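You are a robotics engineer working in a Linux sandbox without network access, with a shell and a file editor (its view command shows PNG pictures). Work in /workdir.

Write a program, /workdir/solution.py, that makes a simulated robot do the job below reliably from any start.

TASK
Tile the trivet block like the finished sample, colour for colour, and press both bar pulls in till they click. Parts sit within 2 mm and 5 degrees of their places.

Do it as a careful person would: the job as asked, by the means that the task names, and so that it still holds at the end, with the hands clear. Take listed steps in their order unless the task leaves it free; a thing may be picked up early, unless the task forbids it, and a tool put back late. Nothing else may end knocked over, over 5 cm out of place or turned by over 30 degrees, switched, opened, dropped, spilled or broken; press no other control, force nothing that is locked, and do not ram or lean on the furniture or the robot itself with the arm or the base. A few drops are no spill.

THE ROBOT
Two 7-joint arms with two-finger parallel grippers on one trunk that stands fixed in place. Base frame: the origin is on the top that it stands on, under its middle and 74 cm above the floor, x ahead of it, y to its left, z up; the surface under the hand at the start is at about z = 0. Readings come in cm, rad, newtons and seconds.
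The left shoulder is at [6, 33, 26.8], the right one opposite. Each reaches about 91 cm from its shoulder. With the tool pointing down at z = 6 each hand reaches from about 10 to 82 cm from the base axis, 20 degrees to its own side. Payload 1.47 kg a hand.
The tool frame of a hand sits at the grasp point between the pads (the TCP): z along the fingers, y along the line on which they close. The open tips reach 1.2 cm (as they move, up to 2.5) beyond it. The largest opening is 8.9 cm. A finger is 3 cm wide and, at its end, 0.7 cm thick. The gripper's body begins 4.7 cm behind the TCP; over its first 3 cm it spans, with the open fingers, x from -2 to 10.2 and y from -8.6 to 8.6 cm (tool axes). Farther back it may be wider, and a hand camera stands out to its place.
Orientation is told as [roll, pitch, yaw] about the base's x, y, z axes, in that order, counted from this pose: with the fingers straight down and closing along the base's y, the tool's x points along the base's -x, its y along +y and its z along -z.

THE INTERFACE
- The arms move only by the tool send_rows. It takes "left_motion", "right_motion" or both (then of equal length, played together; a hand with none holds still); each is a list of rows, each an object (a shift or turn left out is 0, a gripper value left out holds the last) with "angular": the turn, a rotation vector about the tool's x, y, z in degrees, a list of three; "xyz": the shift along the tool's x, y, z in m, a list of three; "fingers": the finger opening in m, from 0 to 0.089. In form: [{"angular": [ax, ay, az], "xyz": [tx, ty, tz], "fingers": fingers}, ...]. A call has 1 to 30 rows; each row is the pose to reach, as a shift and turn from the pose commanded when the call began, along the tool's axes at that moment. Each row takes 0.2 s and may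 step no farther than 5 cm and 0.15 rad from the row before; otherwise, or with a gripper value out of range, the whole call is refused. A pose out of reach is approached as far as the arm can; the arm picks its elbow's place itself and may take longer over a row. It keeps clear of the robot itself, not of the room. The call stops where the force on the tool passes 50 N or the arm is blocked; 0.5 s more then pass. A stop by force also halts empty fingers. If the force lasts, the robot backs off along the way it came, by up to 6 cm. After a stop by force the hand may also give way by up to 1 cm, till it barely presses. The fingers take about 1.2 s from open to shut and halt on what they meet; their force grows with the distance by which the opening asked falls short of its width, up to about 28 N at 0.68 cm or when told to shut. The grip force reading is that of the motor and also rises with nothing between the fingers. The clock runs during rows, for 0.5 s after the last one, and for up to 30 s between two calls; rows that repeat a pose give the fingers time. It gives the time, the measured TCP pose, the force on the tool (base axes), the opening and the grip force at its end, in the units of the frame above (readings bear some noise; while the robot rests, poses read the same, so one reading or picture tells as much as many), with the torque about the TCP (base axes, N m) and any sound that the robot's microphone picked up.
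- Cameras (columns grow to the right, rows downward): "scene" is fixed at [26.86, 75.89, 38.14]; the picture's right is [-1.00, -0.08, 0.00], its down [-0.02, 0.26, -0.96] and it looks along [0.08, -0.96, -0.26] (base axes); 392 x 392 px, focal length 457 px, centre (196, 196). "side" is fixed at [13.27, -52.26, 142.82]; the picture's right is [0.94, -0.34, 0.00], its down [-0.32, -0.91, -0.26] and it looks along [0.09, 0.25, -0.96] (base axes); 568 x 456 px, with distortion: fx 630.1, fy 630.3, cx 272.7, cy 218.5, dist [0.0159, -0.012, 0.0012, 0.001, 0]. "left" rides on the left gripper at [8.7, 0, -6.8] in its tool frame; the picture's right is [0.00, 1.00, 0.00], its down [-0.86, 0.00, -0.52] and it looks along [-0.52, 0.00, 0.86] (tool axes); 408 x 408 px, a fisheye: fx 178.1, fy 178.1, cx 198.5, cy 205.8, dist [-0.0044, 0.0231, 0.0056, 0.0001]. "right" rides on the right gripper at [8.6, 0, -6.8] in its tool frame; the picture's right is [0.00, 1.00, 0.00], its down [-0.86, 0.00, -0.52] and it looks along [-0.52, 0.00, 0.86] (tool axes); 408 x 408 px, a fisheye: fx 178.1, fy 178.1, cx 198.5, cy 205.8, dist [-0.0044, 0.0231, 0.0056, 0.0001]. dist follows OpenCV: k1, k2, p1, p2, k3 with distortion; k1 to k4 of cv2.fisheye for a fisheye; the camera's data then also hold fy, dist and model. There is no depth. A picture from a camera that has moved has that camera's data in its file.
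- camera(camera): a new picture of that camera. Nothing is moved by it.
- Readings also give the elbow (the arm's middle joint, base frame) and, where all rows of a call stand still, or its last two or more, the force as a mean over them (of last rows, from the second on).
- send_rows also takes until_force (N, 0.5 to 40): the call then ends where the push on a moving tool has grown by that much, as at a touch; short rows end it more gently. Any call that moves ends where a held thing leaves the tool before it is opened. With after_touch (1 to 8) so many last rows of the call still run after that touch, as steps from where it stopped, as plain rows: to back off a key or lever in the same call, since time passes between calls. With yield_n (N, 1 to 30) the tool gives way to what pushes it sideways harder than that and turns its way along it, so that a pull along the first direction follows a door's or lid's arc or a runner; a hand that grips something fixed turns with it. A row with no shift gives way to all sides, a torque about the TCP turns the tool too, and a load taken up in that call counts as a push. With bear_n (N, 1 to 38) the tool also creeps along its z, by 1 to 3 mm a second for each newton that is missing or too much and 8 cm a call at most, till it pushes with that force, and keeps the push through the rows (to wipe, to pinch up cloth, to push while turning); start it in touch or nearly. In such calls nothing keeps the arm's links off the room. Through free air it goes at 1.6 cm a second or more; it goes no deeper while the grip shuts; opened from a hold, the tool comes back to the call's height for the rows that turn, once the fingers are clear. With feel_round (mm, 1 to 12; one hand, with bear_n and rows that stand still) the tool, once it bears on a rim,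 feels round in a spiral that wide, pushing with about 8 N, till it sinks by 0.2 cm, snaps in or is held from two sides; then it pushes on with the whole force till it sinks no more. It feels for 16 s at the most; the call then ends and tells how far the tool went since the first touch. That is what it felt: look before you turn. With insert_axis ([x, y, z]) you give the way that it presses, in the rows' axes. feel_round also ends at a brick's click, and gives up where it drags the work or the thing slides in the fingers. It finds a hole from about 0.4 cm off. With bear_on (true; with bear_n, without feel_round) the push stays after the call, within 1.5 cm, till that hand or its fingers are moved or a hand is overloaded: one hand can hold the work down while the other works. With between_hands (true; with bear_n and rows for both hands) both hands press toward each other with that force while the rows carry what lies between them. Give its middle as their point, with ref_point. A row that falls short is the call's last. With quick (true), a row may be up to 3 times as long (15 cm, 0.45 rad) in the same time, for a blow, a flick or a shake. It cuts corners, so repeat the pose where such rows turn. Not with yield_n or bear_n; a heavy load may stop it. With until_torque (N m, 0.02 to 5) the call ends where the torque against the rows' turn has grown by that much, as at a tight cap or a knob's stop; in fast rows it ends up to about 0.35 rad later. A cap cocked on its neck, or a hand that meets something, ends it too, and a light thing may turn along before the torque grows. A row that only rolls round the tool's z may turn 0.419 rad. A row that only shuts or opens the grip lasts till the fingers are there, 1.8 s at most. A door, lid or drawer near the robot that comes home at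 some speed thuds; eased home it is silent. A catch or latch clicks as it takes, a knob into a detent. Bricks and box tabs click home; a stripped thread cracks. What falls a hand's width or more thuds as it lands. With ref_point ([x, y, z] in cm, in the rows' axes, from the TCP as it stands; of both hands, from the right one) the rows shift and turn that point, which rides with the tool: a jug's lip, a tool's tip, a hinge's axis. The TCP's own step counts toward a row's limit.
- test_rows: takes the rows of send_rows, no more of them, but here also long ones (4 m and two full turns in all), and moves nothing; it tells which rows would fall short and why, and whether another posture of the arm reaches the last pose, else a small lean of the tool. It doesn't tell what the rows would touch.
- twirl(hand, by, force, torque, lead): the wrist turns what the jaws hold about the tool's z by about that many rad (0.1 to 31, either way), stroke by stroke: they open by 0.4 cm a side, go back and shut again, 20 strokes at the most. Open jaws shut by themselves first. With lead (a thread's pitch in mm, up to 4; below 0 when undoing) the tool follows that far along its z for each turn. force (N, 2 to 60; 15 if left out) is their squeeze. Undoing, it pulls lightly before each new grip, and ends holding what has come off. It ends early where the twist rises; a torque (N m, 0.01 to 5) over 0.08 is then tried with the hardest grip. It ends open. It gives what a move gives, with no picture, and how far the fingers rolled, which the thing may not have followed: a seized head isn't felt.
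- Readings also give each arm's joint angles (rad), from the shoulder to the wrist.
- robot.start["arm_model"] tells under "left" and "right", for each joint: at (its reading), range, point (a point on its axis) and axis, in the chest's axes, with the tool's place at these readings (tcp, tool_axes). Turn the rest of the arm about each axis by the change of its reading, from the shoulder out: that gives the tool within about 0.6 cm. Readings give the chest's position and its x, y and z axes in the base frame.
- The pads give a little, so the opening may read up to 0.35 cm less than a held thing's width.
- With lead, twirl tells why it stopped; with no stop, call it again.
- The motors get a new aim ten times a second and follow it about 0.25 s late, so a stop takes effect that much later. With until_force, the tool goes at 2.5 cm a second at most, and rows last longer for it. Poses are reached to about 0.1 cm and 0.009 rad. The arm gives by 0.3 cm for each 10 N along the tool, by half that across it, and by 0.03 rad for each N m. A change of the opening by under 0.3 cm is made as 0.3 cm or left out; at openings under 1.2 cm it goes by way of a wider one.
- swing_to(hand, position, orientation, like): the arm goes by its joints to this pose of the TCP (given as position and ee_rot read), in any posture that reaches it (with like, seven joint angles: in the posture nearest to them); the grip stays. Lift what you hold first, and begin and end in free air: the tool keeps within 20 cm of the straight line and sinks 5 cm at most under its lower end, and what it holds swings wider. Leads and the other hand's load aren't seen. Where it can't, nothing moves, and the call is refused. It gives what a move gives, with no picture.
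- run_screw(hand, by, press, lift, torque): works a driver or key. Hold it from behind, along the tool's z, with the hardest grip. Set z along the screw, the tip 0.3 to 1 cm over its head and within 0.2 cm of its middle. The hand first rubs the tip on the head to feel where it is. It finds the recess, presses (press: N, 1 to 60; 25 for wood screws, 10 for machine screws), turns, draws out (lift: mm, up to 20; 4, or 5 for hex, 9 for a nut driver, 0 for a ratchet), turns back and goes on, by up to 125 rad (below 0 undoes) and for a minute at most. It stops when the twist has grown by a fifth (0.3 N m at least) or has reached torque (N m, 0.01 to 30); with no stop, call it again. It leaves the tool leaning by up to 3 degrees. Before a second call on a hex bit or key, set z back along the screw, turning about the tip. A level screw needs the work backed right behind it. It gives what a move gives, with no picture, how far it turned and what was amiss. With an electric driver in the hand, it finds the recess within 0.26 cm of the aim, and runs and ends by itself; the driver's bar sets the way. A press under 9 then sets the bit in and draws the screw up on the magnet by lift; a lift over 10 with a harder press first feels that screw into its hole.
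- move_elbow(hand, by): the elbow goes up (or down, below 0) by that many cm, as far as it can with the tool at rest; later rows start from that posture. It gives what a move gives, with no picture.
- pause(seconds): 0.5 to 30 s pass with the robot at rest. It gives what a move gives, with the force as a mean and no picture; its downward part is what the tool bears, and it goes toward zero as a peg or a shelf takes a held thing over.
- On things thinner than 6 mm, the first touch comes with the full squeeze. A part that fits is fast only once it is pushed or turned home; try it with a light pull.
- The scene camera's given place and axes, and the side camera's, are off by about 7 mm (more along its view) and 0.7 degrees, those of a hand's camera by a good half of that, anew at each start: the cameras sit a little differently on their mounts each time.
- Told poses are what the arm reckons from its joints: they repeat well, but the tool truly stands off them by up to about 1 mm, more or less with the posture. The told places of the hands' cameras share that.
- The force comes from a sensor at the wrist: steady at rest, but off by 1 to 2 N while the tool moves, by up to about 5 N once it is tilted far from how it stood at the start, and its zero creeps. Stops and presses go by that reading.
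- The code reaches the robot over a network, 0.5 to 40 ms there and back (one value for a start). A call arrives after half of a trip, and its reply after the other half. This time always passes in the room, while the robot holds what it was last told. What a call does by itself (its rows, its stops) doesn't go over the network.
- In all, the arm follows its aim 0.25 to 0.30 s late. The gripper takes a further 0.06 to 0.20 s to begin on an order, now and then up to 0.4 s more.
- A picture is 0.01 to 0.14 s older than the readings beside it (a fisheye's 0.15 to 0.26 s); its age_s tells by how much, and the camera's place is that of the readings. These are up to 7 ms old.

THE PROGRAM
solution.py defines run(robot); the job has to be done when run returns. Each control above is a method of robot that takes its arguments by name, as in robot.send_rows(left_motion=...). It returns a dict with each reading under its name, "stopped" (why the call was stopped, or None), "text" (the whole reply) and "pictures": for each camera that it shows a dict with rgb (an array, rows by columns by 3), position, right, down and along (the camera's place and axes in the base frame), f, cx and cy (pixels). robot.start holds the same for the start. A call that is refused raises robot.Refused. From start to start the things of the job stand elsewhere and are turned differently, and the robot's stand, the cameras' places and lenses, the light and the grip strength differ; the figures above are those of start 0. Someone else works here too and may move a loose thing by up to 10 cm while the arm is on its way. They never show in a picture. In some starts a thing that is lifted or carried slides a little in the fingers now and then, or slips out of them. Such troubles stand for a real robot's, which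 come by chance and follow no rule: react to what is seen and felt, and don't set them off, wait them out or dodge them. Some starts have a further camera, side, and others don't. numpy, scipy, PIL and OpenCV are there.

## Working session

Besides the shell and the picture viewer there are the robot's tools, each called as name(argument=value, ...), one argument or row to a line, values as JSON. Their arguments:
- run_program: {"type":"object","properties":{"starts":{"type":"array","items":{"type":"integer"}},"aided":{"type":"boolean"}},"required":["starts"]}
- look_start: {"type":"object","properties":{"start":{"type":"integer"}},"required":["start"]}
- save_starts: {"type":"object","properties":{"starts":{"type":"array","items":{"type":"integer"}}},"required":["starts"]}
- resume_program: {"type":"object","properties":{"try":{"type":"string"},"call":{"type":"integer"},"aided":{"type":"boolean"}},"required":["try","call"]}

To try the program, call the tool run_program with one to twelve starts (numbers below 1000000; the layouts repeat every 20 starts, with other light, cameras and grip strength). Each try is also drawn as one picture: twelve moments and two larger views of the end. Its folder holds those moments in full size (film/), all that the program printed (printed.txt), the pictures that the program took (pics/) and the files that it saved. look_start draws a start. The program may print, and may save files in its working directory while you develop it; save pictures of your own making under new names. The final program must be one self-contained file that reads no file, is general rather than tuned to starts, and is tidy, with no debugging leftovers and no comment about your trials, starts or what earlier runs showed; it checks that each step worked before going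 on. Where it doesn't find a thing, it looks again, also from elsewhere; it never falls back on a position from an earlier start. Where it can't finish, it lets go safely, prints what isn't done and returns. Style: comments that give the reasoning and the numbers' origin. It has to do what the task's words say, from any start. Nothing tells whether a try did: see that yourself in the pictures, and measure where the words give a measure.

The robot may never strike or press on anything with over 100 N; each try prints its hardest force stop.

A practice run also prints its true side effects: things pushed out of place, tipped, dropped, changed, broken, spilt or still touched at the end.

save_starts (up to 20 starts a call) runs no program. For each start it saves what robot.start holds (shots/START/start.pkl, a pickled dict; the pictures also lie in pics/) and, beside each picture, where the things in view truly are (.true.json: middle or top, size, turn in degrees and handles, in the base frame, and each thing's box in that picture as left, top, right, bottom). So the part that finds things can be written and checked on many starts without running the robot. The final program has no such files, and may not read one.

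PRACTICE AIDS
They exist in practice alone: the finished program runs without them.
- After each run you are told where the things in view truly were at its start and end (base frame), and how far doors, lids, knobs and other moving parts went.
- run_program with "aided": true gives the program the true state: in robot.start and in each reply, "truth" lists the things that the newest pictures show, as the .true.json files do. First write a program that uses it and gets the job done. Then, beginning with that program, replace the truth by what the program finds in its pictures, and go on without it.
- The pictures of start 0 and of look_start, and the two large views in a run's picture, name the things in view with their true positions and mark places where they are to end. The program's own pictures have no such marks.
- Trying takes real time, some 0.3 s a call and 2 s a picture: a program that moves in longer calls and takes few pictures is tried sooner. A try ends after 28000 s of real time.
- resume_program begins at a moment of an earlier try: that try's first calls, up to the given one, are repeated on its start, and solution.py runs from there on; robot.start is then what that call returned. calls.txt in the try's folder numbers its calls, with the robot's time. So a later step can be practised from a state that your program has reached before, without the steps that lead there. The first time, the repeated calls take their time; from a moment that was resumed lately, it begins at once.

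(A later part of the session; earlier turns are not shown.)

run_program(
  starts=[1,2,3,5,7,8,11,12],
  aided=true,
)

```text
start 1: the program ran to its end; ended at 277 s after 231 calls; force stops 0; side effects: none; picture: runs/005_start1/film.png
truly, at the start (base frame, cm): trivet block middle [27.5, -22.0, 2.6], turned -90.0 degrees; long tile middle [24.5, -46.0, 1.4], turned -89.0 degrees; square tile middle [24.5, -55.4, 1.4], turned -90.0 degrees; long tile middle [24.5, 2.0, 1.4], turned -92.0 degrees; square tile middle [24.5, 11.4, 1.4], turned -90.0 degrees; medium tile middle [30.0, -44.7, 1.4], turned -92.0 degrees; short tile middle [30.0, -54.1, 1.4], turned -91.0 degrees; medium tile middle [30.0, 0.7, 1.4], turned -88.0 degrees; short tile middle [30.0, 10.1, 1.4], turned -90.0 degrees; medium tile middle [35.5, -44.7, 1.4], turned -88.0 degrees; short tile middle [35.5, -54.1, 1.4], turned -92.0 degrees; medium tile middle [35.5, 0.7, 1.4], turned -89.0 degrees; short tile middle [35.5, 10.1, 1.4], turned -91.0 degrees; medium tile middle [41.0, -44.7, 1.4], turned -88.0 degrees; short tile middle [41.0, -54.1, 1.4], turned -91.0 degrees; medium tile middle [41.0, 0.7, 1.4], turned -92.0 degrees
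truly, at the end (base frame, cm): trivet block middle [27.5, -22.0, 2.6], turned -90.0 degrees; long tile middle [24.9, -22.0, 4.4], turned -90.0 degrees; square tile middle [27.5, -12.9, 4.4], turned -90.0 degrees; long tile middle [30.1, -16.8, 4.4], turned -90.0 degrees; square tile middle [24.5, 11.4, 1.4], turned -90.0 degrees; medium tile middle [22.3, -15.5, 4.4], turned -90.0 degrees; short tile middle [27.5, -29.8, 4.4], turned -90.0 degrees; medium tile middle [27.5, -18.1, 4.4], turned -90.0 degrees; short tile middle [24.9, -29.8, 4.4], turned -90.0 degrees; medium tile middle [30.1, -28.5, 4.4], turned -90.0 degrees; short tile middle [22.3, -22.0, 4.4], turned -90.0 degrees; medium tile middle [32.7, -20.7, 4.4], turned -90.0 degrees; short tile middle [32.7, -14.2, 4.4], turned -90.0 degrees; medium tile middle [22.3, -28.5, 4.4], turned -90.0 degrees; short tile middle [27.5, -24.6, 4.4], turned -90.0 degrees; medium tile middle [32.7, -28.5, 4.4], turned -90.0 degrees
2.0 from [ 24.5 -46. ]
    down 216.1 rel [-0.05  0.   -2.63] -89.0 0 op 3.81 gf 0.0 fz 0.4  []
    grip 217.4 rel [ 0.05 -0.01 -2.63] -89.0 0 op 2.19 gf 22.7 fz 0.5  []
    lift 218.5 rel [ 0.02 -0.02 -2.69] -90.0 0 op 2.19 gf 22.9 fz -0.2  []
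    carry 220.5 rel [ 0.    0.03 -2.61] -90.0 0 op 2.19 gf 22.4 fz 0.5  []
    low 221.3 rel [-0.02  0.01 -2.64] -90.0 0 op 2.19 gf 22.4 fz -0.3  []
    touch z=7.42 223.7 rel [-0.02 -0.03 -2.62] -90.0 0 op 2.19 gf 22.6 fz 0.0 stopped in row 9 (right hand): the force on the tool changed by as muc []
    RESULT [0. 0. 0.] -90.0 0 [3.9, 4.9]
--- 1 2 g 24.9 -14.2 from [41.  10.1]
    elbow 47.31 [23.1, -40.3, 49.99] 1.1 [2.442, -0.784, -1.632, 2.217, -0.915, 1.094, -0.248] [2.456, -0.634, -1.689, 2.234, -0.782, 0.988, -0.335] [-0.02 -0.01  0.  ]
    MOVED {'name': 'short tile', 'centre': [32.7, -14.2, 4.4], 'size': [4.8, 2.2, 1.0], 'yaw': -90.0, 'tilt': 0, 'foot_top_z': [3.9, 4.9]}
--- 3 3 n 30.1 -28.5 from [ 35.5 -44.7]
    down 238.8 rel [-0.06 -0.05 -2.53] -88.0 0 op 3.81 gf 0.0 fz 0.7  []
    grip 240.8 rel [ 0.03 -0.06 -2.5 ] -88.0 0 op 2.19 gf 27.6 fz 0.6  []
    lift 241.8 rel [ 0.01 -0.08 -2.45] -90.0 0 op 2.19 gf 27.2 fz 0.1  []
    carry 243.3 rel [ 0.02  0.   -2.46] -90.0 0 op 2.19 gf 26.9 fz 0.0  []
    low 244.1 rel [ 0.06 -0.03 -2.48] -90.0 0 op 2.19 gf 28.1 fz -0.4  []
    touch z=7.42 246.5 rel [ 0.   -0.01 -2.52] -90.0 0 op 2.19 gf 27.2 fz 0.4 stopped in row 9 (right hand): the force on the tool changed by as muc []
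    RESULT [0. 0. 0.] -90.0 0 [3.9, 4.9]
--- 3 1 g 30.1 -23.3 from [24.5 11.4]
    down 255.1 rel [-0.29  0.18 -5.53] -90.0 0 op 3.81 gf 0.2 fz 0.5  []
    grip 256.3 rel [-0.3   0.18 -5.53] -90.0 0 op 1.29 gf 0.0 fz 0.6  []
    EMPTY
--- 3 4 w 30.1 -16.8 from [24.5  2. ]
    elbow 35.81 [21.3, -44.41, 49.69] 1.4 [2.443, -1.307, -1.309, 2.569, -1.215, 1.484, 0.312] [2.236, -0.735, -1.248, 2.616, -0.857, 1.005, 0.063] [ 0.05  0.16 -0.05]
    down 264.1 rel [-0.08 -0.16 -2.48] -92.0 0 op 3.81 gf 0.0 fz 0.9  []
    grip 265.5 rel [-0.06 -0.16 -2.47] -92.0 0 op 2.19 gf 22.6 fz 1.2  []
    lift 266.5 rel [ 0.04 -0.1  -2.46] -90.0 0 op 2.19 gf 23.1 fz -0.1  []
    carry 268.1 rel [ 0.04 -0.17 -2.47] -90.0 0 op 2.19 gf 22.8 fz 0.0  []
    low 268.9 rel [-0.02 -0.09 -2.51] -90.0 0 op 2.19 gf 23.1 fz -0.2  []
    touch z=7.43 271.3 rel [ 0.03 -0.19 -2.43] -90.0 0 op 2.19 gf 22.9 fz 0.8 stopped in row 9 (right hand): the force on the tool changed by as muc []
    RESULT [0. 0. 0.] -90.0 0 [3.9, 4.9]

start 2: the program ran to its end; ended at 270 s after 236 calls; force stops 0; side effects: none; picture: runs/005_start2/film.png
truly, at the start (base frame, cm): trivet block middle [27.0, -20.1, 2.6], turned -90.0 degrees; long tile middle [23.9, -44.1, 1.4], turned -89.0 degrees; square tile middle [23.9, -53.5, 1.4], turned -90.0 degrees; long tile middle [24.1, 3.9, 1.4], turned -92.0 degrees; square tile middle [24.2, 13.3, 1.4], turned -90.0 degrees; medium tile middle [29.4, -42.8, 1.4], turned -92.0 degrees; short tile middle [29.4, -52.2, 1.4], turned -91.0 degrees; medium tile middle [29.6, 2.6, 1.4], turned -88.0 degrees; short tile middle [29.6, 12.0, 1.4], turned -90.0 degrees; medium tile middle [34.9, -42.8, 1.4], turned -88.0 degrees; short tile middle [34.9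, -52.2, 1.4], turned -92.0 degrees; medium tile middle [35.1, 2.6, 1.4], turned -89.0 degrees; short tile middle [35.1, 12.0, 1.4], turned -91.0 degrees; medium tile middle [40.4, -42.9, 1.4], turned -88.0 degrees; short tile middle [40.4, -52.3, 1.4], turned -91.0 degrees; medium tile middle [40.6, 2.5, 1.4], turned -92.0 degrees
truly, at the end (base frame, cm): trivet block middle [27.0, -20.1, 2.6], turned -90.0 degrees; long tile middle [24.4, -20.1, 4.4], turned -90.0 degrees; square tile middle [27.1, -11.0, 4.4], turned -90.0 degrees; long tile middle [29.6, -14.9, 4.4], turned -90.0 degrees; square tile middle [29.6, -21.4, 4.4], turned -91.0 degrees; medium tile middle [21.8, -13.6, 4.4], turned -90.0 degrees; short tile middle [26.9, -27.9, 4.4], turned -90.0 degrees; medium tile middle [27.1, -16.2, 4.4], turned -90.0 degrees; short tile middle [24.4, -27.9, 4.4], turned -90.0 degrees; medium tile middle [29.6, -26.6, 4.4], turned -90.0 degrees; short tile middle [21.8, -20.1, 4.4], turned -90.0 degrees; medium tile middle [32.2, -18.8, 4.4], turned -90.0 degrees; short tile middle [32.2, -12.3, 4.4], turned -90.0 degrees; medium tile middle [21.8, -26.6, 4.4], turned -90.0 degrees; short tile middle [27.0, -22.7, 4.4], turned -90.0 degrees; medium tile middle [32.2, -26.6, 4.4], turned -90.0 degrees
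0 op 2.2 gf 23.0 fz -0.2  []
    carry 202.9 rel [-0.05 -0.1  -2.61] -90.0 0 op 2.2 gf 22.4 fz -0.2  []
    low 203.7 rel [ 0.01 -0.11 -2.55] -90.0 0 op 2.2 gf 23.1 fz -0.1  []
    touch z=7.41 206.1 rel [ 0.02 -0.05 -2.51] -90.0 0 op 2.2 gf 22.3 fz 0.0 stopped in row 9 (right hand): the force on the tool changed by as muc []
    RESULT [0. 0. 0.] -90.0 0 [3.9, 4.9]
--- 1 2 g 24.4 -12.3 from [40.5 12. ]
    MOVED {'name': 'short tile', 'centre': [32.2, -12.3, 4.4], 'size': [4.8, 2.2, 1.0], 'yaw': -90.0, 'tilt': 0, 'foot_top_z': [3.9, 4.9]}
--- 3 3 n 29.6 -26.6 from [ 35.  -42.8]
    down 221.2 rel [-0.04  0.03 -2.63] -88.0 0 op 3.8 gf 0.0 fz 0.5  []
    grip 223.1 rel [-0.05  0.02 -2.63] -88.0 0 op 2.2 gf 27.3 fz 0.4  []
    lift 224.0 rel [ 0.03 -0.06 -2.64] -90.0 0 op 2.2 gf 27.5 fz -0.1  []
    carry 225.6 rel [ 0.05 -0.01 -2.66] -90.0 0 op 2.2 gf 27.8 fz 0.0  []
    low 226.5 rel [-0.03 -0.02 -2.63] -90.0 0 op 2.2 gf 27.9 fz -0.4  []
    touch z=7.41 228.9 rel [-0.06 -0.03 -2.61] -90.0 0 op 2.2 gf 27.4 fz 0.9 stopped in row 9 (right hand): the force on the tool changed by as muc []
    RESULT [0. 0. 0.] -90.0 0 [3.9, 4.9]
--- 3 1 g 29.6 -21.4 from [24.  13.3]
    elbow 43.73 [21.22, -44.7, 49.59] 1.0 [2.349, -1.005, -1.297, 2.601, -1.045, 1.227, 0.222] [2.224, -0.742, -1.23, 2.632, -0.853, 1.009, 0.077] [-0.04 -0.09 -0.03]
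    down 238.8 rel [ 0.06  0.16 -2.47] -90.0 0 op 3.8 gf 0.0 fz 0.6  []
    grip 240.2 rel [ 0.06  0.16 -2.48] -90.0 0 op 2.2 gf 22.0 fz 0.6  []
    lift 241.9 rel [ 0.02  0.17 -2.54] -90.0 0 op 2.2 gf 22.8 fz 0.5  []
    carry 245.1 rel [-0.07  0.24 -2.5 ] -90.0 0 op 2.2 gf 22.2 fz 0.2  []
    low 246.0 rel [ 0.03  0.19 -2.5 ] -90.0 0 op 2.2 gf 22.5 fz 0.3  []
    touch z=7.44 248.4 rel [-0.03  0.22 -2.54] -90.0 0 op 2.2 gf 22.4 fz 0.4 stopped in row 9 (right hand): the force on the tool changed by as muc []
    RESULT [0. 0. 0.] -91.0 0 [3.9, 4.9]
--- 3 4 w 29.6 -14.9 from [24.   3.9]
    down 256.6 rel [ 0.01  0.02 -2.42] -92.0 0 op 3.8 gf 0.1 fz 0.6  []
    grip 257.9 rel [ 0.01  0.02 -2.42] -92.0 0 op 2.2 gf 23.0 fz 0.7  []
    lift 259.1 rel [ 0.05  0.01 -2.41] -90.0 0 op 2.2 gf 22.6 fz 0.0  []
    carry 260.8 rel [ 0.    0.06 -2.47] -90.0 0 op 2.2 gf 22.6 fz 0.1  []
    low 262.4 rel [ 0.01  0.06 -2.4 ] -90.0 0 op 2.2 gf 22.8 fz 0.2  []
    touch z=7.43 264.7 rel [ 0.03  0.01 -2.43] -90.0 0 op 2.2 gf 22.7 fz -0.1 stopped in row 9 (right hand): the force on the tool changed by as muc []
    RESULT [0. 0. 0.] -90.0 0 [3.9, 4.9]

start 3: the program ran to its end; ended at 271 s after 236 calls; force stops 0; side effects: none; picture: runs/005_start3/film.png
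truly, at the start (base frame, cm): trivet block middle [27.3, -20.9, 2.6], turned -90.0 degrees; long tile middle [24.5, -44.9, 1.4], turned -89.0 degrees; square tile middle [24.5, -54.3, 1.4], turned -90.0 degrees; long tile middle [24.2, 3.1, 1.4], turned -92.0 degrees; square tile middle [24.1, 12.5, 1.4], turned -90.0 degrees; medium tile middle [29.9, -43.6, 1.4], turned -92.0 degrees; short tile middle [30.0, -53.0, 1.4], turned -91.0 degrees; medium tile middle [29.7, 1.8, 1.4], turned -88.0 degrees; short tile middle [29.6, 11.2, 1.4], turned -90.0 degrees; medium tile middle [35.4, -43.5, 1.4], turned -88.0 degrees; short tile middle [35.5, -52.9, 1.4], turned -92.0 degrees; medium tile middle [35.2, 1.8, 1.4], turned -89.0 degrees; short tile middle [35.1, 11.2, 1.4], turned -91.0 degrees; medium tile middle [40.9, -43.5, 1.4], turned -88.0 degrees; short tile middle [41.0, -52.9, 1.4], turned -91.0 degrees; medium tile middle [40.7, 1.9, 1.4], turned -92.0 degrees
truly, at the end (base frame, cm): trivet block middle [27.3, -20.9, 2.6], turned -90.0 degrees; long tile middle [24.7, -20.9, 4.4], turned -89.0 degrees; square tile middle [27.3, -11.8, 4.4], turned -90.0 degrees; long tile middle [29.9, -15.7, 4.4], turned -90.0 degrees; square tile middle [30.0, -22.1, 4.4], turned -90.0 degrees; medium tile middle [22.1, -14.4, 4.4], turned -90.0 degrees; short tile middle [27.3, -28.7, 4.4], turned -90.0 degrees; medium tile middle [27.3, -17.0, 4.4], turned -90.0 degrees; short tile middle [24.8, -28.7, 4.4], turned -89.0 degrees; medium tile middle [30.0, -27.3, 4.4], turned -90.0 degrees; short tile middle [22.1, -21.0, 4.4], turned -90.0 degrees; medium tile middle [32.5, -19.5, 4.4], turned -90.0 degrees; short tile middle [32.5, -13.1, 4.4], turned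 -90.0 degrees; medium tile middle [22.1, -27.4, 4.4], turned -90.0 degrees; short tile middle [27.3, -23.5, 4.4], turned -90.0 degrees; medium tile middle [32.5, -27.3, 4.4], turned -90.0 degrees
ry 207.3 rel [-0.01 -0.05 -2.55] -90.0 0 op 2.21 gf 22.3 fz -0.4  []
    low 208.0 rel [-0.01 -0.07 -2.53] -90.0 0 op 2.21 gf 22.8 fz -0.5  []
    touch z=7.42 210.3 rel [ 0.03 -0.07 -2.52] -90.0 0 op 2.21 gf 22.6 fz -0.3 stopped in row 9 (right hand): the force on the tool changed by as muc []
    RESULT [0. 0. 0.] -89.0 0 [3.9, 4.9]
--- 1 2 g 24.7 -13.1 from [40.8 11.2]
    MOVED {'name': 'short tile', 'centre': [32.5, -13.1, 4.4], 'size': [4.8, 2.2, 1.0], 'yaw': -90.0, 'tilt': 0, 'foot_top_z': [3.9, 4.9]}
--- 3 3 n 29.9 -27.4 from [ 35.3 -43.6]
    down 223.5 rel [ 0.04  0.02 -2.56] -88.0 0 op 3.79 gf 0.1 fz -0.4  []
    grip 225.4 rel [-0.07 -0.09 -2.57] -88.0 0 op 2.21 gf 27.6 fz 0.2  []
    lift 226.3 rel [-0.08 -0.08 -2.53] -90.0 0 op 2.21 gf 27.9 fz -0.8  []
    carry 227.9 rel [-0.01 -0.09 -2.61] -90.0 0 op 2.21 gf 27.2 fz -0.5  []
    low 228.7 rel [-0.03 -0.07 -2.58] -90.0 0 op 2.21 gf 27.2 fz -0.1  []
    touch z=7.44 230.9 rel [-0.06 -0.08 -2.54] -90.0 0 op 2.21 gf 27.0 fz 0.1 stopped in row 9 (right hand): the force on the tool changed by as muc []
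    RESULT [0.1 0.1 0. ] -90.0 0 [3.9, 4.9]
--- 3 1 g 29.9 -22.2 from [24.3 12.5]
    elbow 45.8 [20.81, -44.4, 50.0] 1.0 [2.316, -0.915, -1.293, 2.599, -0.988, 1.148, 0.175] [2.217, -0.717, -1.234, 2.623, -0.834, 0.991, 0.058] [ 0.07 -0.01 -0.05]
    down 240.3 rel [ 0.06  0.   -2.59] -90.0 0 op 3.79 gf 0.0 fz 0.0  []
    grip 241.6 rel [-0.01 -0.02 -2.58] -90.0 0 op 2.21 gf 22.7 fz 0.2  []
    lift 242.6 rel [-0.07 -0.01 -2.63] -90.0 0 op 2.21 gf 22.5 fz -0.1  []
    carry 244.9 rel [-0.05 -0.05 -2.61] -90.0 0 op 2.21 gf 22.9 fz -0.3  []
    low 245.7 rel [-0.03  0.   -2.55] -90.0 0 op 2.21 gf 22.9 fz 0.0  []
    touch z=7.43 247.9 rel [-0.03 -0.06 -2.53] -90.0 0 op 2.21 gf 22.7 fz 0.0 stopped in row 9 (right hand): the force on the tool changed by as muc []
    RESULT [0.1 0.1 0. ] -90.0 0 [3.9, 4.9]
--- 3 4 w 29.9 -15.7 from [24.3  3.1]
    down 256.9 rel [ 0.04  0.02 -2.61] -92.0 0 op 3.79 gf 0.1 fz 0.3  []
    grip 258.3 rel [-0.06  0.02 -2.6 ] -92.0 0 op 2.21 gf 22.7 fz 0.3  []
    lift 259.2 rel [-0.01  0.04 -2.54] -90.0 0 op 2.21 gf 23.0 fz -0.4  []
    carry 261.6 rel [-0.05  0.   -2.59] -90.0 0 op 2.21 gf 22.7 fz -0.4  []
    low 262.4 rel [ 0.03  0.01 -2.64] -90.0 0 op 2.21 gf 22.2 fz -0.3  []
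    touch z=7.43 264.6 rel [-0.03  0.02 -2.63] -90.0 0 op 2.21 gf 22.8 fz 3.3 stopped in row 9 (right hand): the force on the tool changed by as muc []
    RESULT [-0.  0.  0.] -90.0 0 [3.9, 4.9]

start 5: the program ran to its end; ended at 265 s after 231 calls; force stops 0; side effects: none; picture: runs/005_start5/film.png
truly, at the start (base frame, cm): trivet block middle [27.5, -22.0, 2.6], turned -90.0 degrees; long tile middle [24.5, -46.0, 1.4], turned -89.0 degrees; square tile middle [24.5, -55.4, 1.4], turned -90.0 degrees; long tile middle [24.5, 2.0, 1.4], turned -92.0 degrees; square tile middle [24.5, 11.4, 1.4], turned -90.0 degrees; medium tile middle [30.0, -44.7, 1.4], turned -92.0 degrees; short tile middle [30.0, -54.1, 1.4], turned -91.0 degrees; medium tile middle [30.0, 0.7, 1.4], turned -88.0 degrees; short tile middle [30.0, 10.1, 1.4], turned -90.0 degrees; medium tile middle [35.5, -44.7, 1.4], turned -88.0 degrees; short tile middle [35.5, -54.1, 1.4], turned -92.0 degrees; medium tile middle [35.5, 0.7, 1.4], turned -89.0 degrees; short tile middle [35.5, 10.1, 1.4], turned -91.0 degrees; medium tile middle [41.0, -44.7, 1.4], turned -88.0 degrees; short tile middle [41.0, -54.1, 1.4], turned -91.0 degrees; medium tile middle [41.0, 0.7, 1.4], turned -92.0 degrees
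truly, at the end (base frame, cm): trivet block middle [27.5, -22.0, 2.6], turned -90.0 degrees; long tile middle [24.9, -22.0, 4.4], turned -90.0 degrees; square tile middle [27.5, -12.9, 4.4], turned -90.0 degrees; long tile middle [30.1, -16.8, 4.4], turned -90.0 degrees; square tile middle [24.5, 11.4, 1.4], turned -90.0 degrees; medium tile middle [22.3, -15.5, 4.4], turned -90.0 degrees; short tile middle [27.5, -29.8, 4.4], turned -90.0 degrees; medium tile middle [27.5, -18.1, 4.4], turned -90.0 degrees; short tile middle [24.9, -29.8, 4.4], turned -90.0 degrees; medium tile middle [30.1, -28.5, 4.4], turned -90.0 degrees; short tile middle [22.3, -22.0, 4.4], turned -90.0 degrees; medium tile middle [32.7, -20.7, 4.4], turned -90.0 degrees; short tile middle [32.7, -14.2, 4.4], turned -90.0 degrees; medium tile middle [22.3, -28.5, 4.4], turned -90.0 degrees; short tile middle [27.5, -24.6, 4.4], turned -90.0 degrees; medium tile middle [32.7, -28.5, 4.4], turned -90.0 degrees
1 4 n 24.9 -22.0 from [ 24.5 -46. ]
    down 203.7 rel [-0.04  0.06 -2.56] -89.0 0 op 3.8 gf 0.1 fz -0.3  []
    grip 205.1 rel [-0.04  0.05 -2.56] -89.0 0 op 2.2 gf 22.8 fz -0.2  []
    lift 206.1 rel [-0.06  0.08 -2.55] -90.0 0 op 2.2 gf 22.5 fz -1.1  []
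    carry 207.9 rel [-0.03  0.02 -2.55] -90.0 0 op 2.2 gf 22.6 fz -1.2  []
    low 208.7 rel [-0.02  0.01 -2.57] -90.0 0 op 2.2 gf 22.6 fz -0.7  []
    touch z=7.44 211.0 rel [-0.04  0.04 -2.54] -90.0 0 op 2.2 gf 23.3 fz -0.4 stopped in row 9 (right hand): the force on the tool changed by as muc []
    RESULT [0. 0. 0.] -90.0 0 [3.9, 4.9]
--- 1 2 g 24.9 -14.2 from [41.  10.1]
    elbow 47.11 [23.1, -40.31, 50.09] 1.0 [2.442, -0.794, -1.63, 2.215, -0.923, 1.1, -0.241] [2.452, -0.632, -1.689, 2.238, -0.784, 0.983, -0.333] [-0.02 -0.08 -0.01]
    MOVED {'name': 'short tile', 'centre': [32.7, -14.2, 4.4], 'size': [4.8, 2.2, 1.0], 'yaw': -90.0, 'tilt': 0, 'foot_top_z': [3.9, 4.9]}
--- 3 3 n 30.1 -28.5 from [ 35.5 -44.7]
    down 227.1 rel [-0.02  0.   -2.51] -88.0 0 op 3.8 gf 0.2 fz 0.1  []
    grip 229.2 rel [-0.02  0.01 -2.51] -88.0 0 op 2.2 gf 27.3 fz -0.1  []
    lift 230.2 rel [-0.05 -0.06 -2.48] -90.0 0 op 2.2 gf 26.9 fz -0.3  []
    carry 231.8 rel [-0.03  0.   -2.54] -90.0 0 op 2.2 gf 27.1 fz -0.5  []
    low 232.5 rel [ 0.02  0.   -2.5 ] -90.0 0 op 2.2 gf 27.3 fz -1.1  []
    touch z=7.41 234.9 rel [ 0.   -0.02 -2.51] -90.0 0 op 2.2 gf 27.4 fz 0.0 stopped in row 9 (right hand): the force on the tool changed by as muc []
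    RESULT [0. 0. 0.] -90.0 0 [3.9, 4.9]
--- 3 1 g 30.1 -23.3 from [24.5 11.4]
    down 243.4 rel [-0.26  0.09 -5.69] -90.0 0 op 3.8 gf 0.1 fz -0.2  []
    grip 244.6 rel [-0.26  0.1  -5.69] -90.0 0 op 1.28 gf 0.0 fz -0.3  []
    EMPTY
--- 3 4 w 30.1 -16.8 from [24.5  2. ]
    elbow 34.0 [21.4, -44.71, 49.39] 1.3 [2.454, -1.37, -1.3, 2.571, -1.241, 1.543, 0.337] [2.234, -0.749, -1.246, 2.62, -0.866, 1.019, 0.079] [-0.06 -0.05 -0.03]
    down 251.9 rel [ 0.03  0.02 -2.54] -92.0 0 op 3.8 gf 0.0 fz -0.3  []
    grip 253.3 rel [ 0.02  0.02 -2.54] -92.0 0 op 2.2 gf 23.2 fz -0.1  []
    lift 254.3 rel [ 0.01  0.03 -2.54] -90.0 0 op 2.2 gf 23.2 fz -1.0  []
    carry 255.9 rel [ 0.05 -0.01 -2.56] -90.0 0 op 2.2 gf 22.7 fz -0.9  []
    low 256.7 rel [ 0.04  0.05 -2.56] -90.0 0 op 2.2 gf 22.5 fz -0.3  []
    touch z=7.41 259.0 rel [ 0.02  0.03 -2.51] -90.0 0 op 2.2 gf 23.2 fz -0.6 stopped in row 9 (right hand): the force on the tool changed by as muc []
    RESULT [0. 0. 0.] -90.0 0 [3.9, 4.9]

start 7: the program ran to its end; ended at 258 s after 228 calls; force stops 0; side effects: none; picture: runs/005_start7/film.png
truly, at the start (base frame, cm): trivet block middle [27.5, -22.0, 2.6], turned -90.0 degrees; long tile middle [24.5, -46.0, 1.4], turned -89.0 degrees; square tile middle [24.5, -55.4, 1.4], turned -90.0 degrees; long tile middle [24.5, 2.0, 1.4], turned -92.0 degrees; square tile middle [24.5, 11.4, 1.4], turned -90.0 degrees; medium tile middle [30.0, -44.7, 1.4], turned -92.0 degrees; short tile middle [30.0, -54.1, 1.4], turned -91.0 degrees; medium tile middle [30.0, 0.7, 1.4], turned -88.0 degrees; short tile middle [30.0, 10.1, 1.4], turned -90.0 degrees; medium tile middle [35.5, -44.7, 1.4], turned -88.0 degrees; short tile middle [35.5, -54.1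, 1.4], turned -92.0 degrees; medium tile middle [35.5, 0.7, 1.4], turned -89.0 degrees; short tile middle [35.5, 10.1, 1.4], turned -91.0 degrees; medium tile middle [41.0, -44.7, 1.4], turned -88.0 degrees; short tile middle [41.0, -54.1, 1.4], turned -91.0 degrees; medium tile middle [41.0, 0.7, 1.4], turned -92.0 degrees
truly, at the end (base frame, cm): trivet block middle [27.5, -22.0, 2.6], turned -90.0 degrees; long tile middle [24.9, -22.0, 4.4], turned -90.0 degrees; square tile middle [27.5, -12.9, 4.4], turned -90.0 degrees; long tile middle [30.1, -16.8, 4.4], turned -89.0 degrees; square tile middle [24.5, 11.4, 1.4], turned -90.0 degrees; medium tile middle [22.3, -15.5, 4.4], turned -90.0 degrees; short tile middle [28.6, -35.7, 4.4], turned -138.0 degrees; medium tile middle [27.5, -18.1, 4.4], turned -90.0 degrees; short tile middle [24.9, -29.8, 4.4], turned -90.0 degrees; medium tile middle [30.1, -28.5, 4.4], turned -90.0 degrees; short tile middle [22.3, -22.0, 4.4], turned -90.0 degrees; medium tile middle [32.7, -20.7, 4.4], turned -90.0 degrees; short tile middle [32.7, -14.2, 4.4], turned -90.0 degrees; medium tile middle [22.3, -28.5, 4.4], turned -90.0 degrees; short tile middle [27.5, -24.6, 4.4], turned -90.0 degrees; medium tile middle [32.7, -28.5, 4.4], turned -90.0 degrees
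 1 4 n 24.9 -22.0 from [ 24.5 -46. ]
    down 198.1 rel [-0.03 -0.03 -2.53] -89.0 0 op 3.79 gf 0.0 fz 0.4  []
    grip 199.5 rel [-0.03 -0.03 -2.51] -89.0 0 op 2.2 gf 23.0 fz 0.3  []
    lift 200.5 rel [-0.01  0.02 -2.52] -90.0 0 op 2.2 gf 22.9 fz -0.7  []
    carry 202.6 rel [ 0.04 -0.03 -2.57] -90.0 0 op 2.2 gf 22.8 fz -0.3  []
    low 203.3 rel [-0.04 -0.01 -2.51] -90.0 0 op 2.2 gf 22.6 fz -0.4  []
    touch z=7.42 205.7 rel [ 0.02 -0.01 -2.52] -90.0 0 op 2.2 gf 22.5 fz 0.0 stopped in row 9 (right hand): the force on the tool changed by as muc []
    RESULT [0. 0. 0.] -90.0 0 [3.9, 4.9]
--- 1 2 g 24.9 -14.2 from [41.  10.1]
    elbow 47.82 [23.61, -40.6, 49.62] 0.9 [2.454, -0.757, -1.648, 2.215, -0.892, 1.08, -0.258] [2.457, -0.66, -1.684, 2.231, -0.806, 1.007, -0.314] [-0.02 -0.03 -0.07]
    MOVED {'name': 'short tile', 'centre': [32.7, -14.2, 4.4], 'size': [4.8, 2.2, 1.0], 'yaw': -90.0, 'tilt': 0, 'foot_top_z': [3.9, 4.9]}
--- 3 3 n 30.1 -28.5 from [ 35.5 -44.7]
    down 221.5 rel [ 0.04 -0.01 -2.56] -88.0 0 op 3.79 gf 0.1 fz 0.4  []
    grip 223.4 rel [ 0.05  0.   -2.54] -88.0 0 op 2.2 gf 27.1 fz 0.5  []
    lift 224.4 rel [-0.01  0.05 -2.48] -90.0 0 op 2.2 gf 27.6 fz -0.2  []
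    carry 226.1 rel [-0.01 -0.03 -2.57] -90.0 0 op 2.2 gf 27.0 fz -0.2  []
    low 227.0 rel [ 0.03  0.01 -2.57] -90.0 0 op 2.2 gf 27.9 fz -0.1  []
    touch z=7.41 229.3 rel [ 0.   -0.02 -2.51] -90.0 0 op 2.2 gf 27.5 fz 0.6 stopped in row 9 (right hand): the force on the tool changed by as muc []
    RESULT [0. 0. 0.] -90.0 0 [3.9, 4.9]
--- 3 1 g 30.1 -23.3 from [24.5 11.4]
    down 237.2 rel [-0.28  0.08 -5.62] -90.0 0 op 3.79 gf 0.0 fz 0.5  []
    grip 238.3 rel [-0.28  0.08 -5.62] -90.0 0 op 1.27 gf 0.0 fz 0.6  []
    EMPTY
--- 3 4 w 30.1 -16.8 from [24.5  2. ]
    elbow 35.89 [21.09, -44.52, 49.69] 1.3 [2.436, -1.302, -1.306, 2.571, -1.208, 1.482, 0.312] [2.225, -0.731, -1.239, 2.62, -0.85, 1.005, 0.061] [-0.01  0.01  0.01]
    down 245.9 rel [ 0.03  0.   -2.56] -92.0 0 op 3.79 gf 0.1 fz 0.5  []
    grip 247.3 rel [ 0.03  0.01 -2.56] -92.0 0 op 2.2 gf 22.6 fz 1.1  []
    lift 248.2 rel [ 0.   -0.01 -2.56] -90.0 0 op 2.2 gf 23.0 fz -0.1  []
    carry 249.8 rel [ 0.01  0.   -2.49] -90.0 0 op 2.2 gf 22.8 fz 0.1  []
    low 250.7 rel [ 0.05  0.02 -2.5 ] -90.0 0 op 2.2 gf 22.6 fz -0.1  []
    touch z=7.42 253.1 rel [ 0.05  0.08 -2.52] -90.0 0 op 2.2 gf 23.1 fz 0.7 stopped in row 9 (right hand): the force on the tool changed by as muc []
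    RESULT [0. 0. 0.] -89.0 0 [3.9, 4.9]

start 8: the program ran to its end; ended at 280 s after 242 calls; force stops 0; side effects: none; picture: runs/005_start8/film.png
truly, at the start (base frame, cm): trivet block middle [27.1, -20.3, 2.6], turned -89.0 degrees; long tile middle [24.3, -44.3, 1.4], turned -88.0 degrees; square tile middle [24.4, -53.7, 1.4], turned -89.0 degrees; long tile middle [23.9, 3.7, 1.4], turned -91.0 degrees; square tile middle [23.8, 13.1, 1.4], turned -89.0 degrees; medium tile middle [29.8, -43.0, 1.4], turned -91.0 degrees; short tile middle [29.9, -52.4, 1.4], turned -90.0 degrees; medium tile middle [29.4, 2.4, 1.4], turned -87.0 degrees; short tile middle [29.3, 11.8, 1.4], turned -89.0 degrees; medium tile middle [35.3, -42.9, 1.4], turned -87.0 degrees; short tile middle [35.4, -52.3, 1.4], turned -91.0 degrees; medium tile middle [34.9, 2.5, 1.4], turned -88.0 degrees; short tile middle [34.8, 11.9, 1.4], turned -90.0 degrees; medium tile middle [40.8, -42.9, 1.4], turned -87.0 degrees; short tile middle [40.9, -52.3, 1.4], turned -90.0 degrees; medium tile middle [40.4, 2.5, 1.4], turned -91.0 degrees
truly, at the end (base frame, cm): trivet block middle [27.1, -20.3, 2.6], turned -89.0 degrees; long tile middle [24.5, -20.3, 4.4], turned -90.0 degrees; square tile middle [27.0, -11.2, 4.4], turned -89.0 degrees; long tile middle [29.6, -15.1, 4.4], turned -90.0 degrees; square tile middle [29.7, -21.6, 4.4], turned -90.0 degrees; medium tile middle [21.9, -13.8, 4.4], turned -89.0 degrees; short tile middle [27.2, -28.1, 4.4], turned -89.0 degrees; medium tile middle [27.1, -16.4, 4.4], turned -89.0 degrees; short tile middle [24.5, -28.2, 4.4], turned -89.0 degrees; medium tile middle [29.7, -26.8, 4.4], turned -90.0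 degrees; short tile middle [21.9, -20.4, 4.4], turned -89.0 degrees; medium tile middle [32.3, -18.9, 4.4], turned -89.0 degrees; short tile middle [32.2, -12.4, 4.4], turned -89.0 degrees; medium tile middle [22.0, -26.9, 4.4], turned -89.0 degrees; short tile middle [27.1, -22.9, 4.4], turned -89.0 degrees; medium tile middle [32.3, -26.7, 4.4], turned -90.0 degrees
f 23.5 fz 0.1 stopped in row 9 (right hand): the force on the tool changed by as muc []
    RESULT [-0.    0.05  0.  ] -90.0 0 [3.9, 4.9]
--- 1 2 g 24.36 -12.55 from [40. 12.]
    elbow 47.03 [23.11, -40.78, 49.89] 1.0 [2.429, -0.806, -1.604, 2.239, -0.939, 1.108, -0.23] [2.433, -0.649, -1.655, 2.26, -0.803, 0.995, -0.318] [0.03227836 0.05       0.01      ]
    MOVED {'name': 'short tile', 'centre': [32.2, -12.4, 4.4], 'size': [4.8, 2.2, 1.0], 'yaw': -89.0, 'tilt': 0, 'foot_top_z': [3.9, 4.9]}
--- 3 3 n 29.81 -26.75 from [ 35.5 -42.9]
    down 234.7 rel [ 0.19  0.09 -2.56] -87.0 0 op 3.8 gf 0.1 fz 0.5  []
    grip 236.7 rel [-0.04  0.07 -2.61] -87.0 0 op 2.2 gf 27.7 fz 0.7  []
    lift 237.6 rel [ 0.02  0.03 -2.56] -89.0 0 op 2.2 gf 27.4 fz 0.1  []
    carry 239.2 rel [-0.05  0.   -2.63] -89.0 0 op 2.2 gf 27.5 fz -0.1  []
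    low 240.0 rel [ 0.01  0.02 -2.59] -89.0 0 op 2.2 gf 27.5 fz 0.1  []
    touch z=7.42 242.5 rel [ 0.    0.   -2.62] -89.0 0 op 2.2 gf 27.5 fz 0.5 stopped in row 10 (right hand): the force on the tool changed by as mu []
    RESULT [-0.11 -0.05  0.  ] -90.0 0 [3.9, 4.9]
--- 3 1 g 29.72 -21.55 from [23.5 13. ]
    elbow 41.7 [20.59, -44.42, 50.1] 1.1 [2.386, -1.087, -1.3, 2.595, -1.093, 1.299, 0.251] [2.211, -0.717, -1.208, 2.637, -0.827, 0.993, 0.054] [0.04245346 0.03       0.07      ]
    down 252.0 rel [-0.07  0.   -2.56] -89.0 0 op 3.8 gf 0.1 fz 0.5  []
    grip 253.4 rel [-0.05 -0.01 -2.56] -89.0 0 op 2.2 gf 22.0 fz 0.6  []
    lift 254.4 rel [-0.03 -0.04 -2.53] -89.0 0 op 2.2 gf 22.0 fz 0.3  []
    carry 256.9 rel [-0.01 -0.06 -2.55] -89.0 0 op 2.2 gf 22.8 fz -0.2  []
    low 257.7 rel [-0.03  0.03 -2.57] -89.0 0 op 2.2 gf 22.8 fz 0.1  []
    touch z=7.41 260.1 rel [ 0.03 -0.04 -2.51] -89.0 0 op 2.2 gf 22.8 fz 0.9 stopped in row 9 (right hand): the force on the tool changed by as muc []
    RESULT [-0.02 -0.05  0.  ] -90.0 0 [3.9, 4.9]
--- 3 4 w 29.61 -15.06 from [23.7  3.6]
    down 267.2 rel [-0.04 -0.02 -2.61] -91.0 0 op 3.8 gf 0.2 fz 0.1  []
    grip 268.6 rel [-0.04 -0.02 -2.6 ] -91.0 0 op 2.2 gf 22.8 fz 0.3  []
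    lift 269.6 rel [-0.05 -0.03 -2.63] -89.0 0 op 2.2 gf 22.3 fz -0.2  []
    carry 271.1 rel [ 0.06 -0.06 -2.53] -89.0 0 op 2.2 gf 22.7 fz -0.5  []
    low 271.9 rel [-0.04 -0.01 -2.54] -89.0 0 op 2.2 gf 22.9 fz 0.0  []
    touch z=7.42 274.3 rel [ 0.01 -0.1  -2.52] -89.0 0 op 2.2 gf 22.0 fz 0.1 stopped in row 9 (right hand): the force on the tool changed by as muc []
    RESULT [-0.01 -0.04  0.  ] -90.0 0 [3.9, 4.9]

start 11: the program ran to its end; ended at 269 s after 238 calls; force stops 0; side effects: none; picture: runs/005_start11/film.png
truly, at the start (base frame, cm): trivet block middle [27.2, -20.7, 2.6], turned -90.0 degrees; long tile middle [24.1, -44.7, 1.4], turned -89.0 degrees; square tile middle [24.1, -54.1, 1.4], turned -90.0 degrees; long tile middle [24.2, 3.3, 1.4], turned -92.0 degrees; square tile middle [24.3, 12.7, 1.4], turned -90.0 degrees; medium tile middle [29.6, -43.4, 1.4], turned -92.0 degrees; short tile middle [29.6, -52.8, 1.4], turned -91.0 degrees; medium tile middle [29.7, 2.0, 1.4], turned -88.0 degrees; short tile middle [29.7, 11.4, 1.4], turned -90.0 degrees; medium tile middle [35.1, -43.5, 1.4], turned -88.0 degrees; short tile middle [35.1, -52.9, 1.4], turned -92.0 degrees; medium tile middle [35.2, 1.9, 1.4], turned -89.0 degrees; short tile middle [35.2, 11.3, 1.4], turned -91.0 degrees; medium tile middle [40.6, -43.5, 1.4], turned -88.0 degrees; short tile middle [40.6, -52.9, 1.4], turned -91.0 degrees; medium tile middle [40.7, 1.9, 1.4], turned -92.0 degrees
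truly, at the end (base frame, cm): trivet block middle [27.2, -20.7, 2.6], turned -90.0 degrees; long tile middle [24.6, -20.7, 4.4], turned -90.0 degrees; square tile middle [27.2, -11.6, 4.4], turned -90.0 degrees; long tile middle [29.7, -15.5, 4.4], turned -90.0 degrees; square tile middle [29.8, -22.0, 4.4], turned -92.0 degrees; medium tile middle [22.0, -14.2, 4.4], turned -90.0 degrees; short tile middle [27.1, -28.6, 4.4], turned -90.0 degrees; medium tile middle [27.2, -16.9, 4.4], turned -90.0 degrees; short tile middle [24.6, -28.5, 4.4], turned -91.0 degrees; medium tile middle [29.7, -27.2, 4.4], turned -90.0 degrees; short tile middle [22.0, -20.7, 4.4], turned -91.0 degrees; medium tile middle [32.4, -19.4, 4.4], turned -90.0 degrees; short tile middle [32.4, -12.9, 4.4], turned -90.0 degrees; medium tile middle [21.9, -27.2, 4.4], turned -90.0 degrees; short tile middle [27.2, -23.3, 4.4], turned -90.0 degrees; medium tile middle [32.4, -27.2, 4.4], turned -90.0 degrees
. 0. 0.] -90.0 0 [3.9, 4.9]
--- 1 2 g 24.6 -12.9 from [40.7 11.4]
    elbow 43.49 [2.21, -14.47, 49.81] 1.1 [2.066, 0.967, -1.581, 2.21, 1.058, 1.232, -1.63] [2.056, 0.649, -1.468, 2.244, 0.798, 0.993, -1.468] [-0.05  0.01 -0.02]
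    MOVED {'name': 'short tile', 'centre': [32.4, -12.9, 4.4], 'size': [4.8, 2.2, 1.0], 'yaw': -90.0, 'tilt': 0, 'foot_top_z': [3.9, 4.9]}
--- 3 3 n 29.8 -27.2 from [ 35.2 -43.4]
    down 224.3 rel [-0.04  0.01 -2.48] -88.0 0 op 3.8 gf 0.1 fz 0.1  []
    grip 226.2 rel [-0.02 -0.04 -2.46] -88.0 0 op 2.2 gf 27.3 fz -0.2  []
    lift 227.2 rel [ 0.02  0.03 -2.5 ] -90.0 0 op 2.2 gf 26.9 fz -0.6  []
    carry 228.7 rel [ 0.01 -0.01 -2.48] -90.0 0 op 2.2 gf 27.5 fz -0.7  []
    low 229.5 rel [ 0.04 -0.01 -2.48] -90.0 0 op 2.2 gf 27.3 fz -0.1  []
    touch z=7.40 231.9 rel [ 0.05  0.04 -2.5 ] -90.0 0 op 2.2 gf 27.5 fz 0.5 stopped in row 9 (right hand): the force on the tool changed by as muc []
    RESULT [-0.1  0.   0. ] -90.0 0 [3.9, 4.9]
--- 3 1 g 29.8 -22.0 from [24.2 12.7]
    elbow 44.91 [-10.6, -23.79, 49.71] 1.0 [2.8, 0.953, -1.843, 2.599, 1.012, 1.18, -1.34] [2.901, 0.733, -1.901, 2.623, 0.848, 1.004, -1.22] [ 0.03  0.03 -0.08]
    down 240.6 rel [-0.08  0.01 -2.44] -90.0 0 op 3.8 gf 0.1 fz 0.1  []
    grip 242.0 rel [ 0.03  0.01 -2.43] -90.0 0 op 2.2 gf 22.3 fz 0.0  []
    lift 242.9 rel [ 0.03  0.02 -2.38] -90.0 0 op 2.2 gf 22.0 fz -0.1  []
    carry 245.4 rel [ 0.04  0.   -2.46] -90.0 0 op 2.2 gf 22.9 fz 0.0  []
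    low 246.2 rel [ 0.05  0.01 -2.45] -90.0 0 op 2.2 gf 22.1 fz 0.0  []
    touch z=7.41 248.5 rel [-0.02 -0.03 -2.41] -90.0 0 op 2.2 gf 22.9 fz 0.4 stopped in row 9 (right hand): the force on the tool changed by as muc []
    RESULT [0. 0. 0.] -92.0 0 [3.9, 4.9]
--- 3 4 w 29.8 -15.5 from [24.2  3.3]
    elbow 47.82 [-10.32, -24.31, 50.1] 0.9 [2.864, 0.826, -1.878, 2.615, 0.916, 1.077, -1.271] [2.92, 0.712, -1.918, 2.628, 0.824, 0.99, -1.204] [-0.01 -0.05 -0.02]
    down 257.2 rel [ 0.04  0.07 -2.57] -92.0 0 op 3.8 gf 0.0 fz 0.4  []
    grip 258.4 rel [ 0.04  0.07 -2.57] -92.0 0 op 2.2 gf 23.2 fz 0.4  []
    lift 259.3 rel [ 0.03  0.06 -2.55] -90.0 0 op 2.2 gf 22.3 fz -0.4  []
    carry 261.0 rel [ 0.03  0.07 -2.59] -90.0 0 op 2.2 gf 22.5 fz -0.1  []
    low 261.8 rel [ 0.05  0.1  -2.56] -90.0 0 op 2.2 gf 22.2 fz -0.1  []
    touch z=7.42 264.2 rel [-0.02  0.07 -2.52] -90.0 0 op 2.2 gf 22.9 fz 1.6 stopped in row 10 (right hand): the force on the tool changed by as mu []
    RESULT [-0.1  0.   0. ] -90.0 0 [3.9, 4.9]

start 12: the program ran to its end; ended at 277 s after 241 calls; force stops 0; side effects: none; picture: runs/005_start12/film.png
truly, at the start (base frame, cm): trivet block middle [27.1, -20.8, 2.6], turned -90.0 degrees; long tile middle [24.3, -44.8, 1.4], turned -89.0 degrees; square tile middle [24.4, -54.2, 1.4], turned -90.0 degrees; long tile middle [24.0, 3.2, 1.4], turned -92.0 degrees; square tile middle [23.9, 12.6, 1.4], turned -90.0 degrees; medium tile middle [29.8, -43.4, 1.4], turned -92.0 degrees; short tile middle [29.9, -52.8, 1.4], turned -91.0 degrees; medium tile middle [29.5, 2.0, 1.4], turned -88.0 degrees; short tile middle [29.4, 11.4, 1.4], turned -90.0 degrees; medium tile middle [35.3, -43.4, 1.4], turned -88.0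 degrees; short tile middle [35.4, -52.8, 1.4], turned -92.0 degrees; medium tile middle [35.0, 2.0, 1.4], turned -89.0 degrees; short tile middle [34.9, 11.4, 1.4], turned -91.0 degrees; medium tile middle [40.8, -43.4, 1.4], turned -88.0 degrees; short tile middle [40.9, -52.8, 1.4], turned -91.0 degrees; medium tile middle [40.5, 2.0, 1.4], turned -92.0 degrees
truly, at the end (base frame, cm): trivet block middle [27.1, -20.8, 2.6], turned -90.0 degrees; long tile middle [24.5, -20.8, 4.4], turned -89.0 degrees; square tile middle [27.1, -11.6, 4.4], turned -89.0 degrees; long tile middle [29.7, -15.5, 4.4], turned -90.0 degrees; square tile middle [29.8, -22.1, 4.4], turned -90.0 degrees; medium tile middle [21.9, -14.3, 4.4], turned -90.0 degrees; short tile middle [27.1, -28.6, 4.4], turned -89.0 degrees; medium tile middle [27.1, -17.2, 4.6], turned -90.0 degrees; short tile middle [24.6, -28.6, 4.4], turned -90.0 degrees; medium tile middle [29.8, -27.2, 4.4], turned -89.0 degrees; short tile middle [22.0, -20.8, 4.4], turned -90.0 degrees; medium tile middle [32.4, -19.5, 4.4], turned -90.0 degrees; short tile middle [32.3, -12.9, 4.4], turned -90.0 degrees; medium tile middle [22.0, -27.3, 4.4], turned -89.0 degrees; short tile middle [27.1, -23.4, 4.4], turned -90.0 degrees; medium tile middle [32.4, -27.2, 4.4], turned -90.0 degrees
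0 fz -0.8  []
    carry 213.0 rel [ 0.04  0.06 -2.51] -90.0 0 op 2.2 gf 22.2 fz -1.1  []
    low 214.5 rel [ 0.04  0.08 -2.54] -90.0 0 op 2.2 gf 22.9 fz -0.3  []
    touch z=7.84 216.4 rel [ 0.04  0.15 -2.54] -90.0 0 op 2.2 gf 22.0 fz 0.6 stopped in row 6 (right hand): the force on the tool changed by as muc []
    RESULT [0. 0. 0.] -89.0 0 [3.9, 4.9]
--- 1 2 g 24.5 -13.0 from [40.6 11.3]
    MOVED {'name': 'short tile', 'centre': [32.3, -12.9, 4.4], 'size': [4.8, 2.2, 1.0], 'yaw': -90.0, 'tilt': 0, 'foot_top_z': [3.9, 4.9]}
--- 3 3 n 29.7 -27.3 from [ 35.1 -43.5]
    down 231.4 rel [ 0.08  0.02 -2.45] -88.0 0 op 3.8 gf 0.0 fz -0.2  []
    grip 234.1 rel [-0.05  0.02 -2.48] -88.0 0 op 2.2 gf 27.3 fz 0.0  []
    lift 235.0 rel [ 0.05 -0.03 -2.42] -90.0 0 op 2.2 gf 27.3 fz -0.8  []
    carry 236.6 rel [ 0.02  0.08 -2.41] -90.0 0 op 2.2 gf 27.7 fz -0.3  []
    low 237.3 rel [ 0.04  0.06 -2.41] -90.0 0 op 2.2 gf 27.6 fz -0.5  []
    touch z=7.41 239.8 rel [ 0.09  0.08 -2.41] -90.0 0 op 2.2 gf 27.6 fz 0.8 stopped in row 9 (right hand): the force on the tool changed by as muc []
    RESULT [0.1 0.1 0. ] -89.0 0 [3.9, 4.9]
--- 3 1 g 29.7 -22.1 from [24.1 12.6]
    elbow 46.58 [20.9, -44.49, 49.91] 1.0 [2.3, -0.88, -1.278, 2.606, -0.955, 1.124, 0.154] [2.218, -0.726, -1.229, 2.627, -0.833, 0.998, 0.059] [-0.03  0.    0.07]
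    down 249.6 rel [ 0.01  0.   -2.52] -90.0 0 op 3.8 gf 0.0 fz 0.1  []
    grip 250.9 rel [ 0.11  0.   -2.6 ] -90.0 0 op 2.2 gf 23.1 fz 0.3  []
    lift 251.9 rel [ 0.1  -0.05 -2.55] -90.0 0 op 2.2 gf 22.7 fz -0.1  []
    carry 254.3 rel [ 0.02 -0.08 -2.59] -90.0 0 op 2.2 gf 22.9 fz 0.0  []
    low 255.0 rel [ 0.09 -0.09 -2.58] -90.0 0 op 2.2 gf 22.0 fz 0.0  []
    touch z=7.83 256.9 rel [ 0.03 -0.15 -2.63] -90.0 0 op 2.2 gf 22.5 fz 0.6 stopped in row 6 (right hand): the force on the tool changed by as muc []
    RESULT [0.1 0.  0. ] -90.0 0 [3.9, 4.9]
--- 3 4 w 29.7 -15.6 from [24.1  3.2]
    down 264.7 rel [-0.04  0.03 -2.63] -92.0 0 op 3.8 gf 0.1 fz 0.2  []
    grip 266.0 rel [ 0.05  0.04 -2.62] -92.0 0 op 2.2 gf 22.2 fz 0.2  []
    lift 267.0 rel [ 0.1   0.06 -2.63] -90.0 0 op 2.2 gf 23.0 fz -0.1  []
    carry 268.6 rel [ 0.09  0.04 -2.66] -90.0 0 op 2.2 gf 22.3 fz -0.4  []
    low 269.3 rel [ 0.11  0.   -2.65] -90.0 0 op 2.2 gf 23.0 fz -0.5  []
    touch z=7.63 271.4 rel [ 0.02 -0.01 -2.63] -90.0 0 op 2.2 gf 22.9 fz 0.7 stopped in row 8 (right hand): the force on the tool changed by as muc []
    RESULT [-0.   0.1  0. ] -90.0 0 [3.9, 4.9]
```

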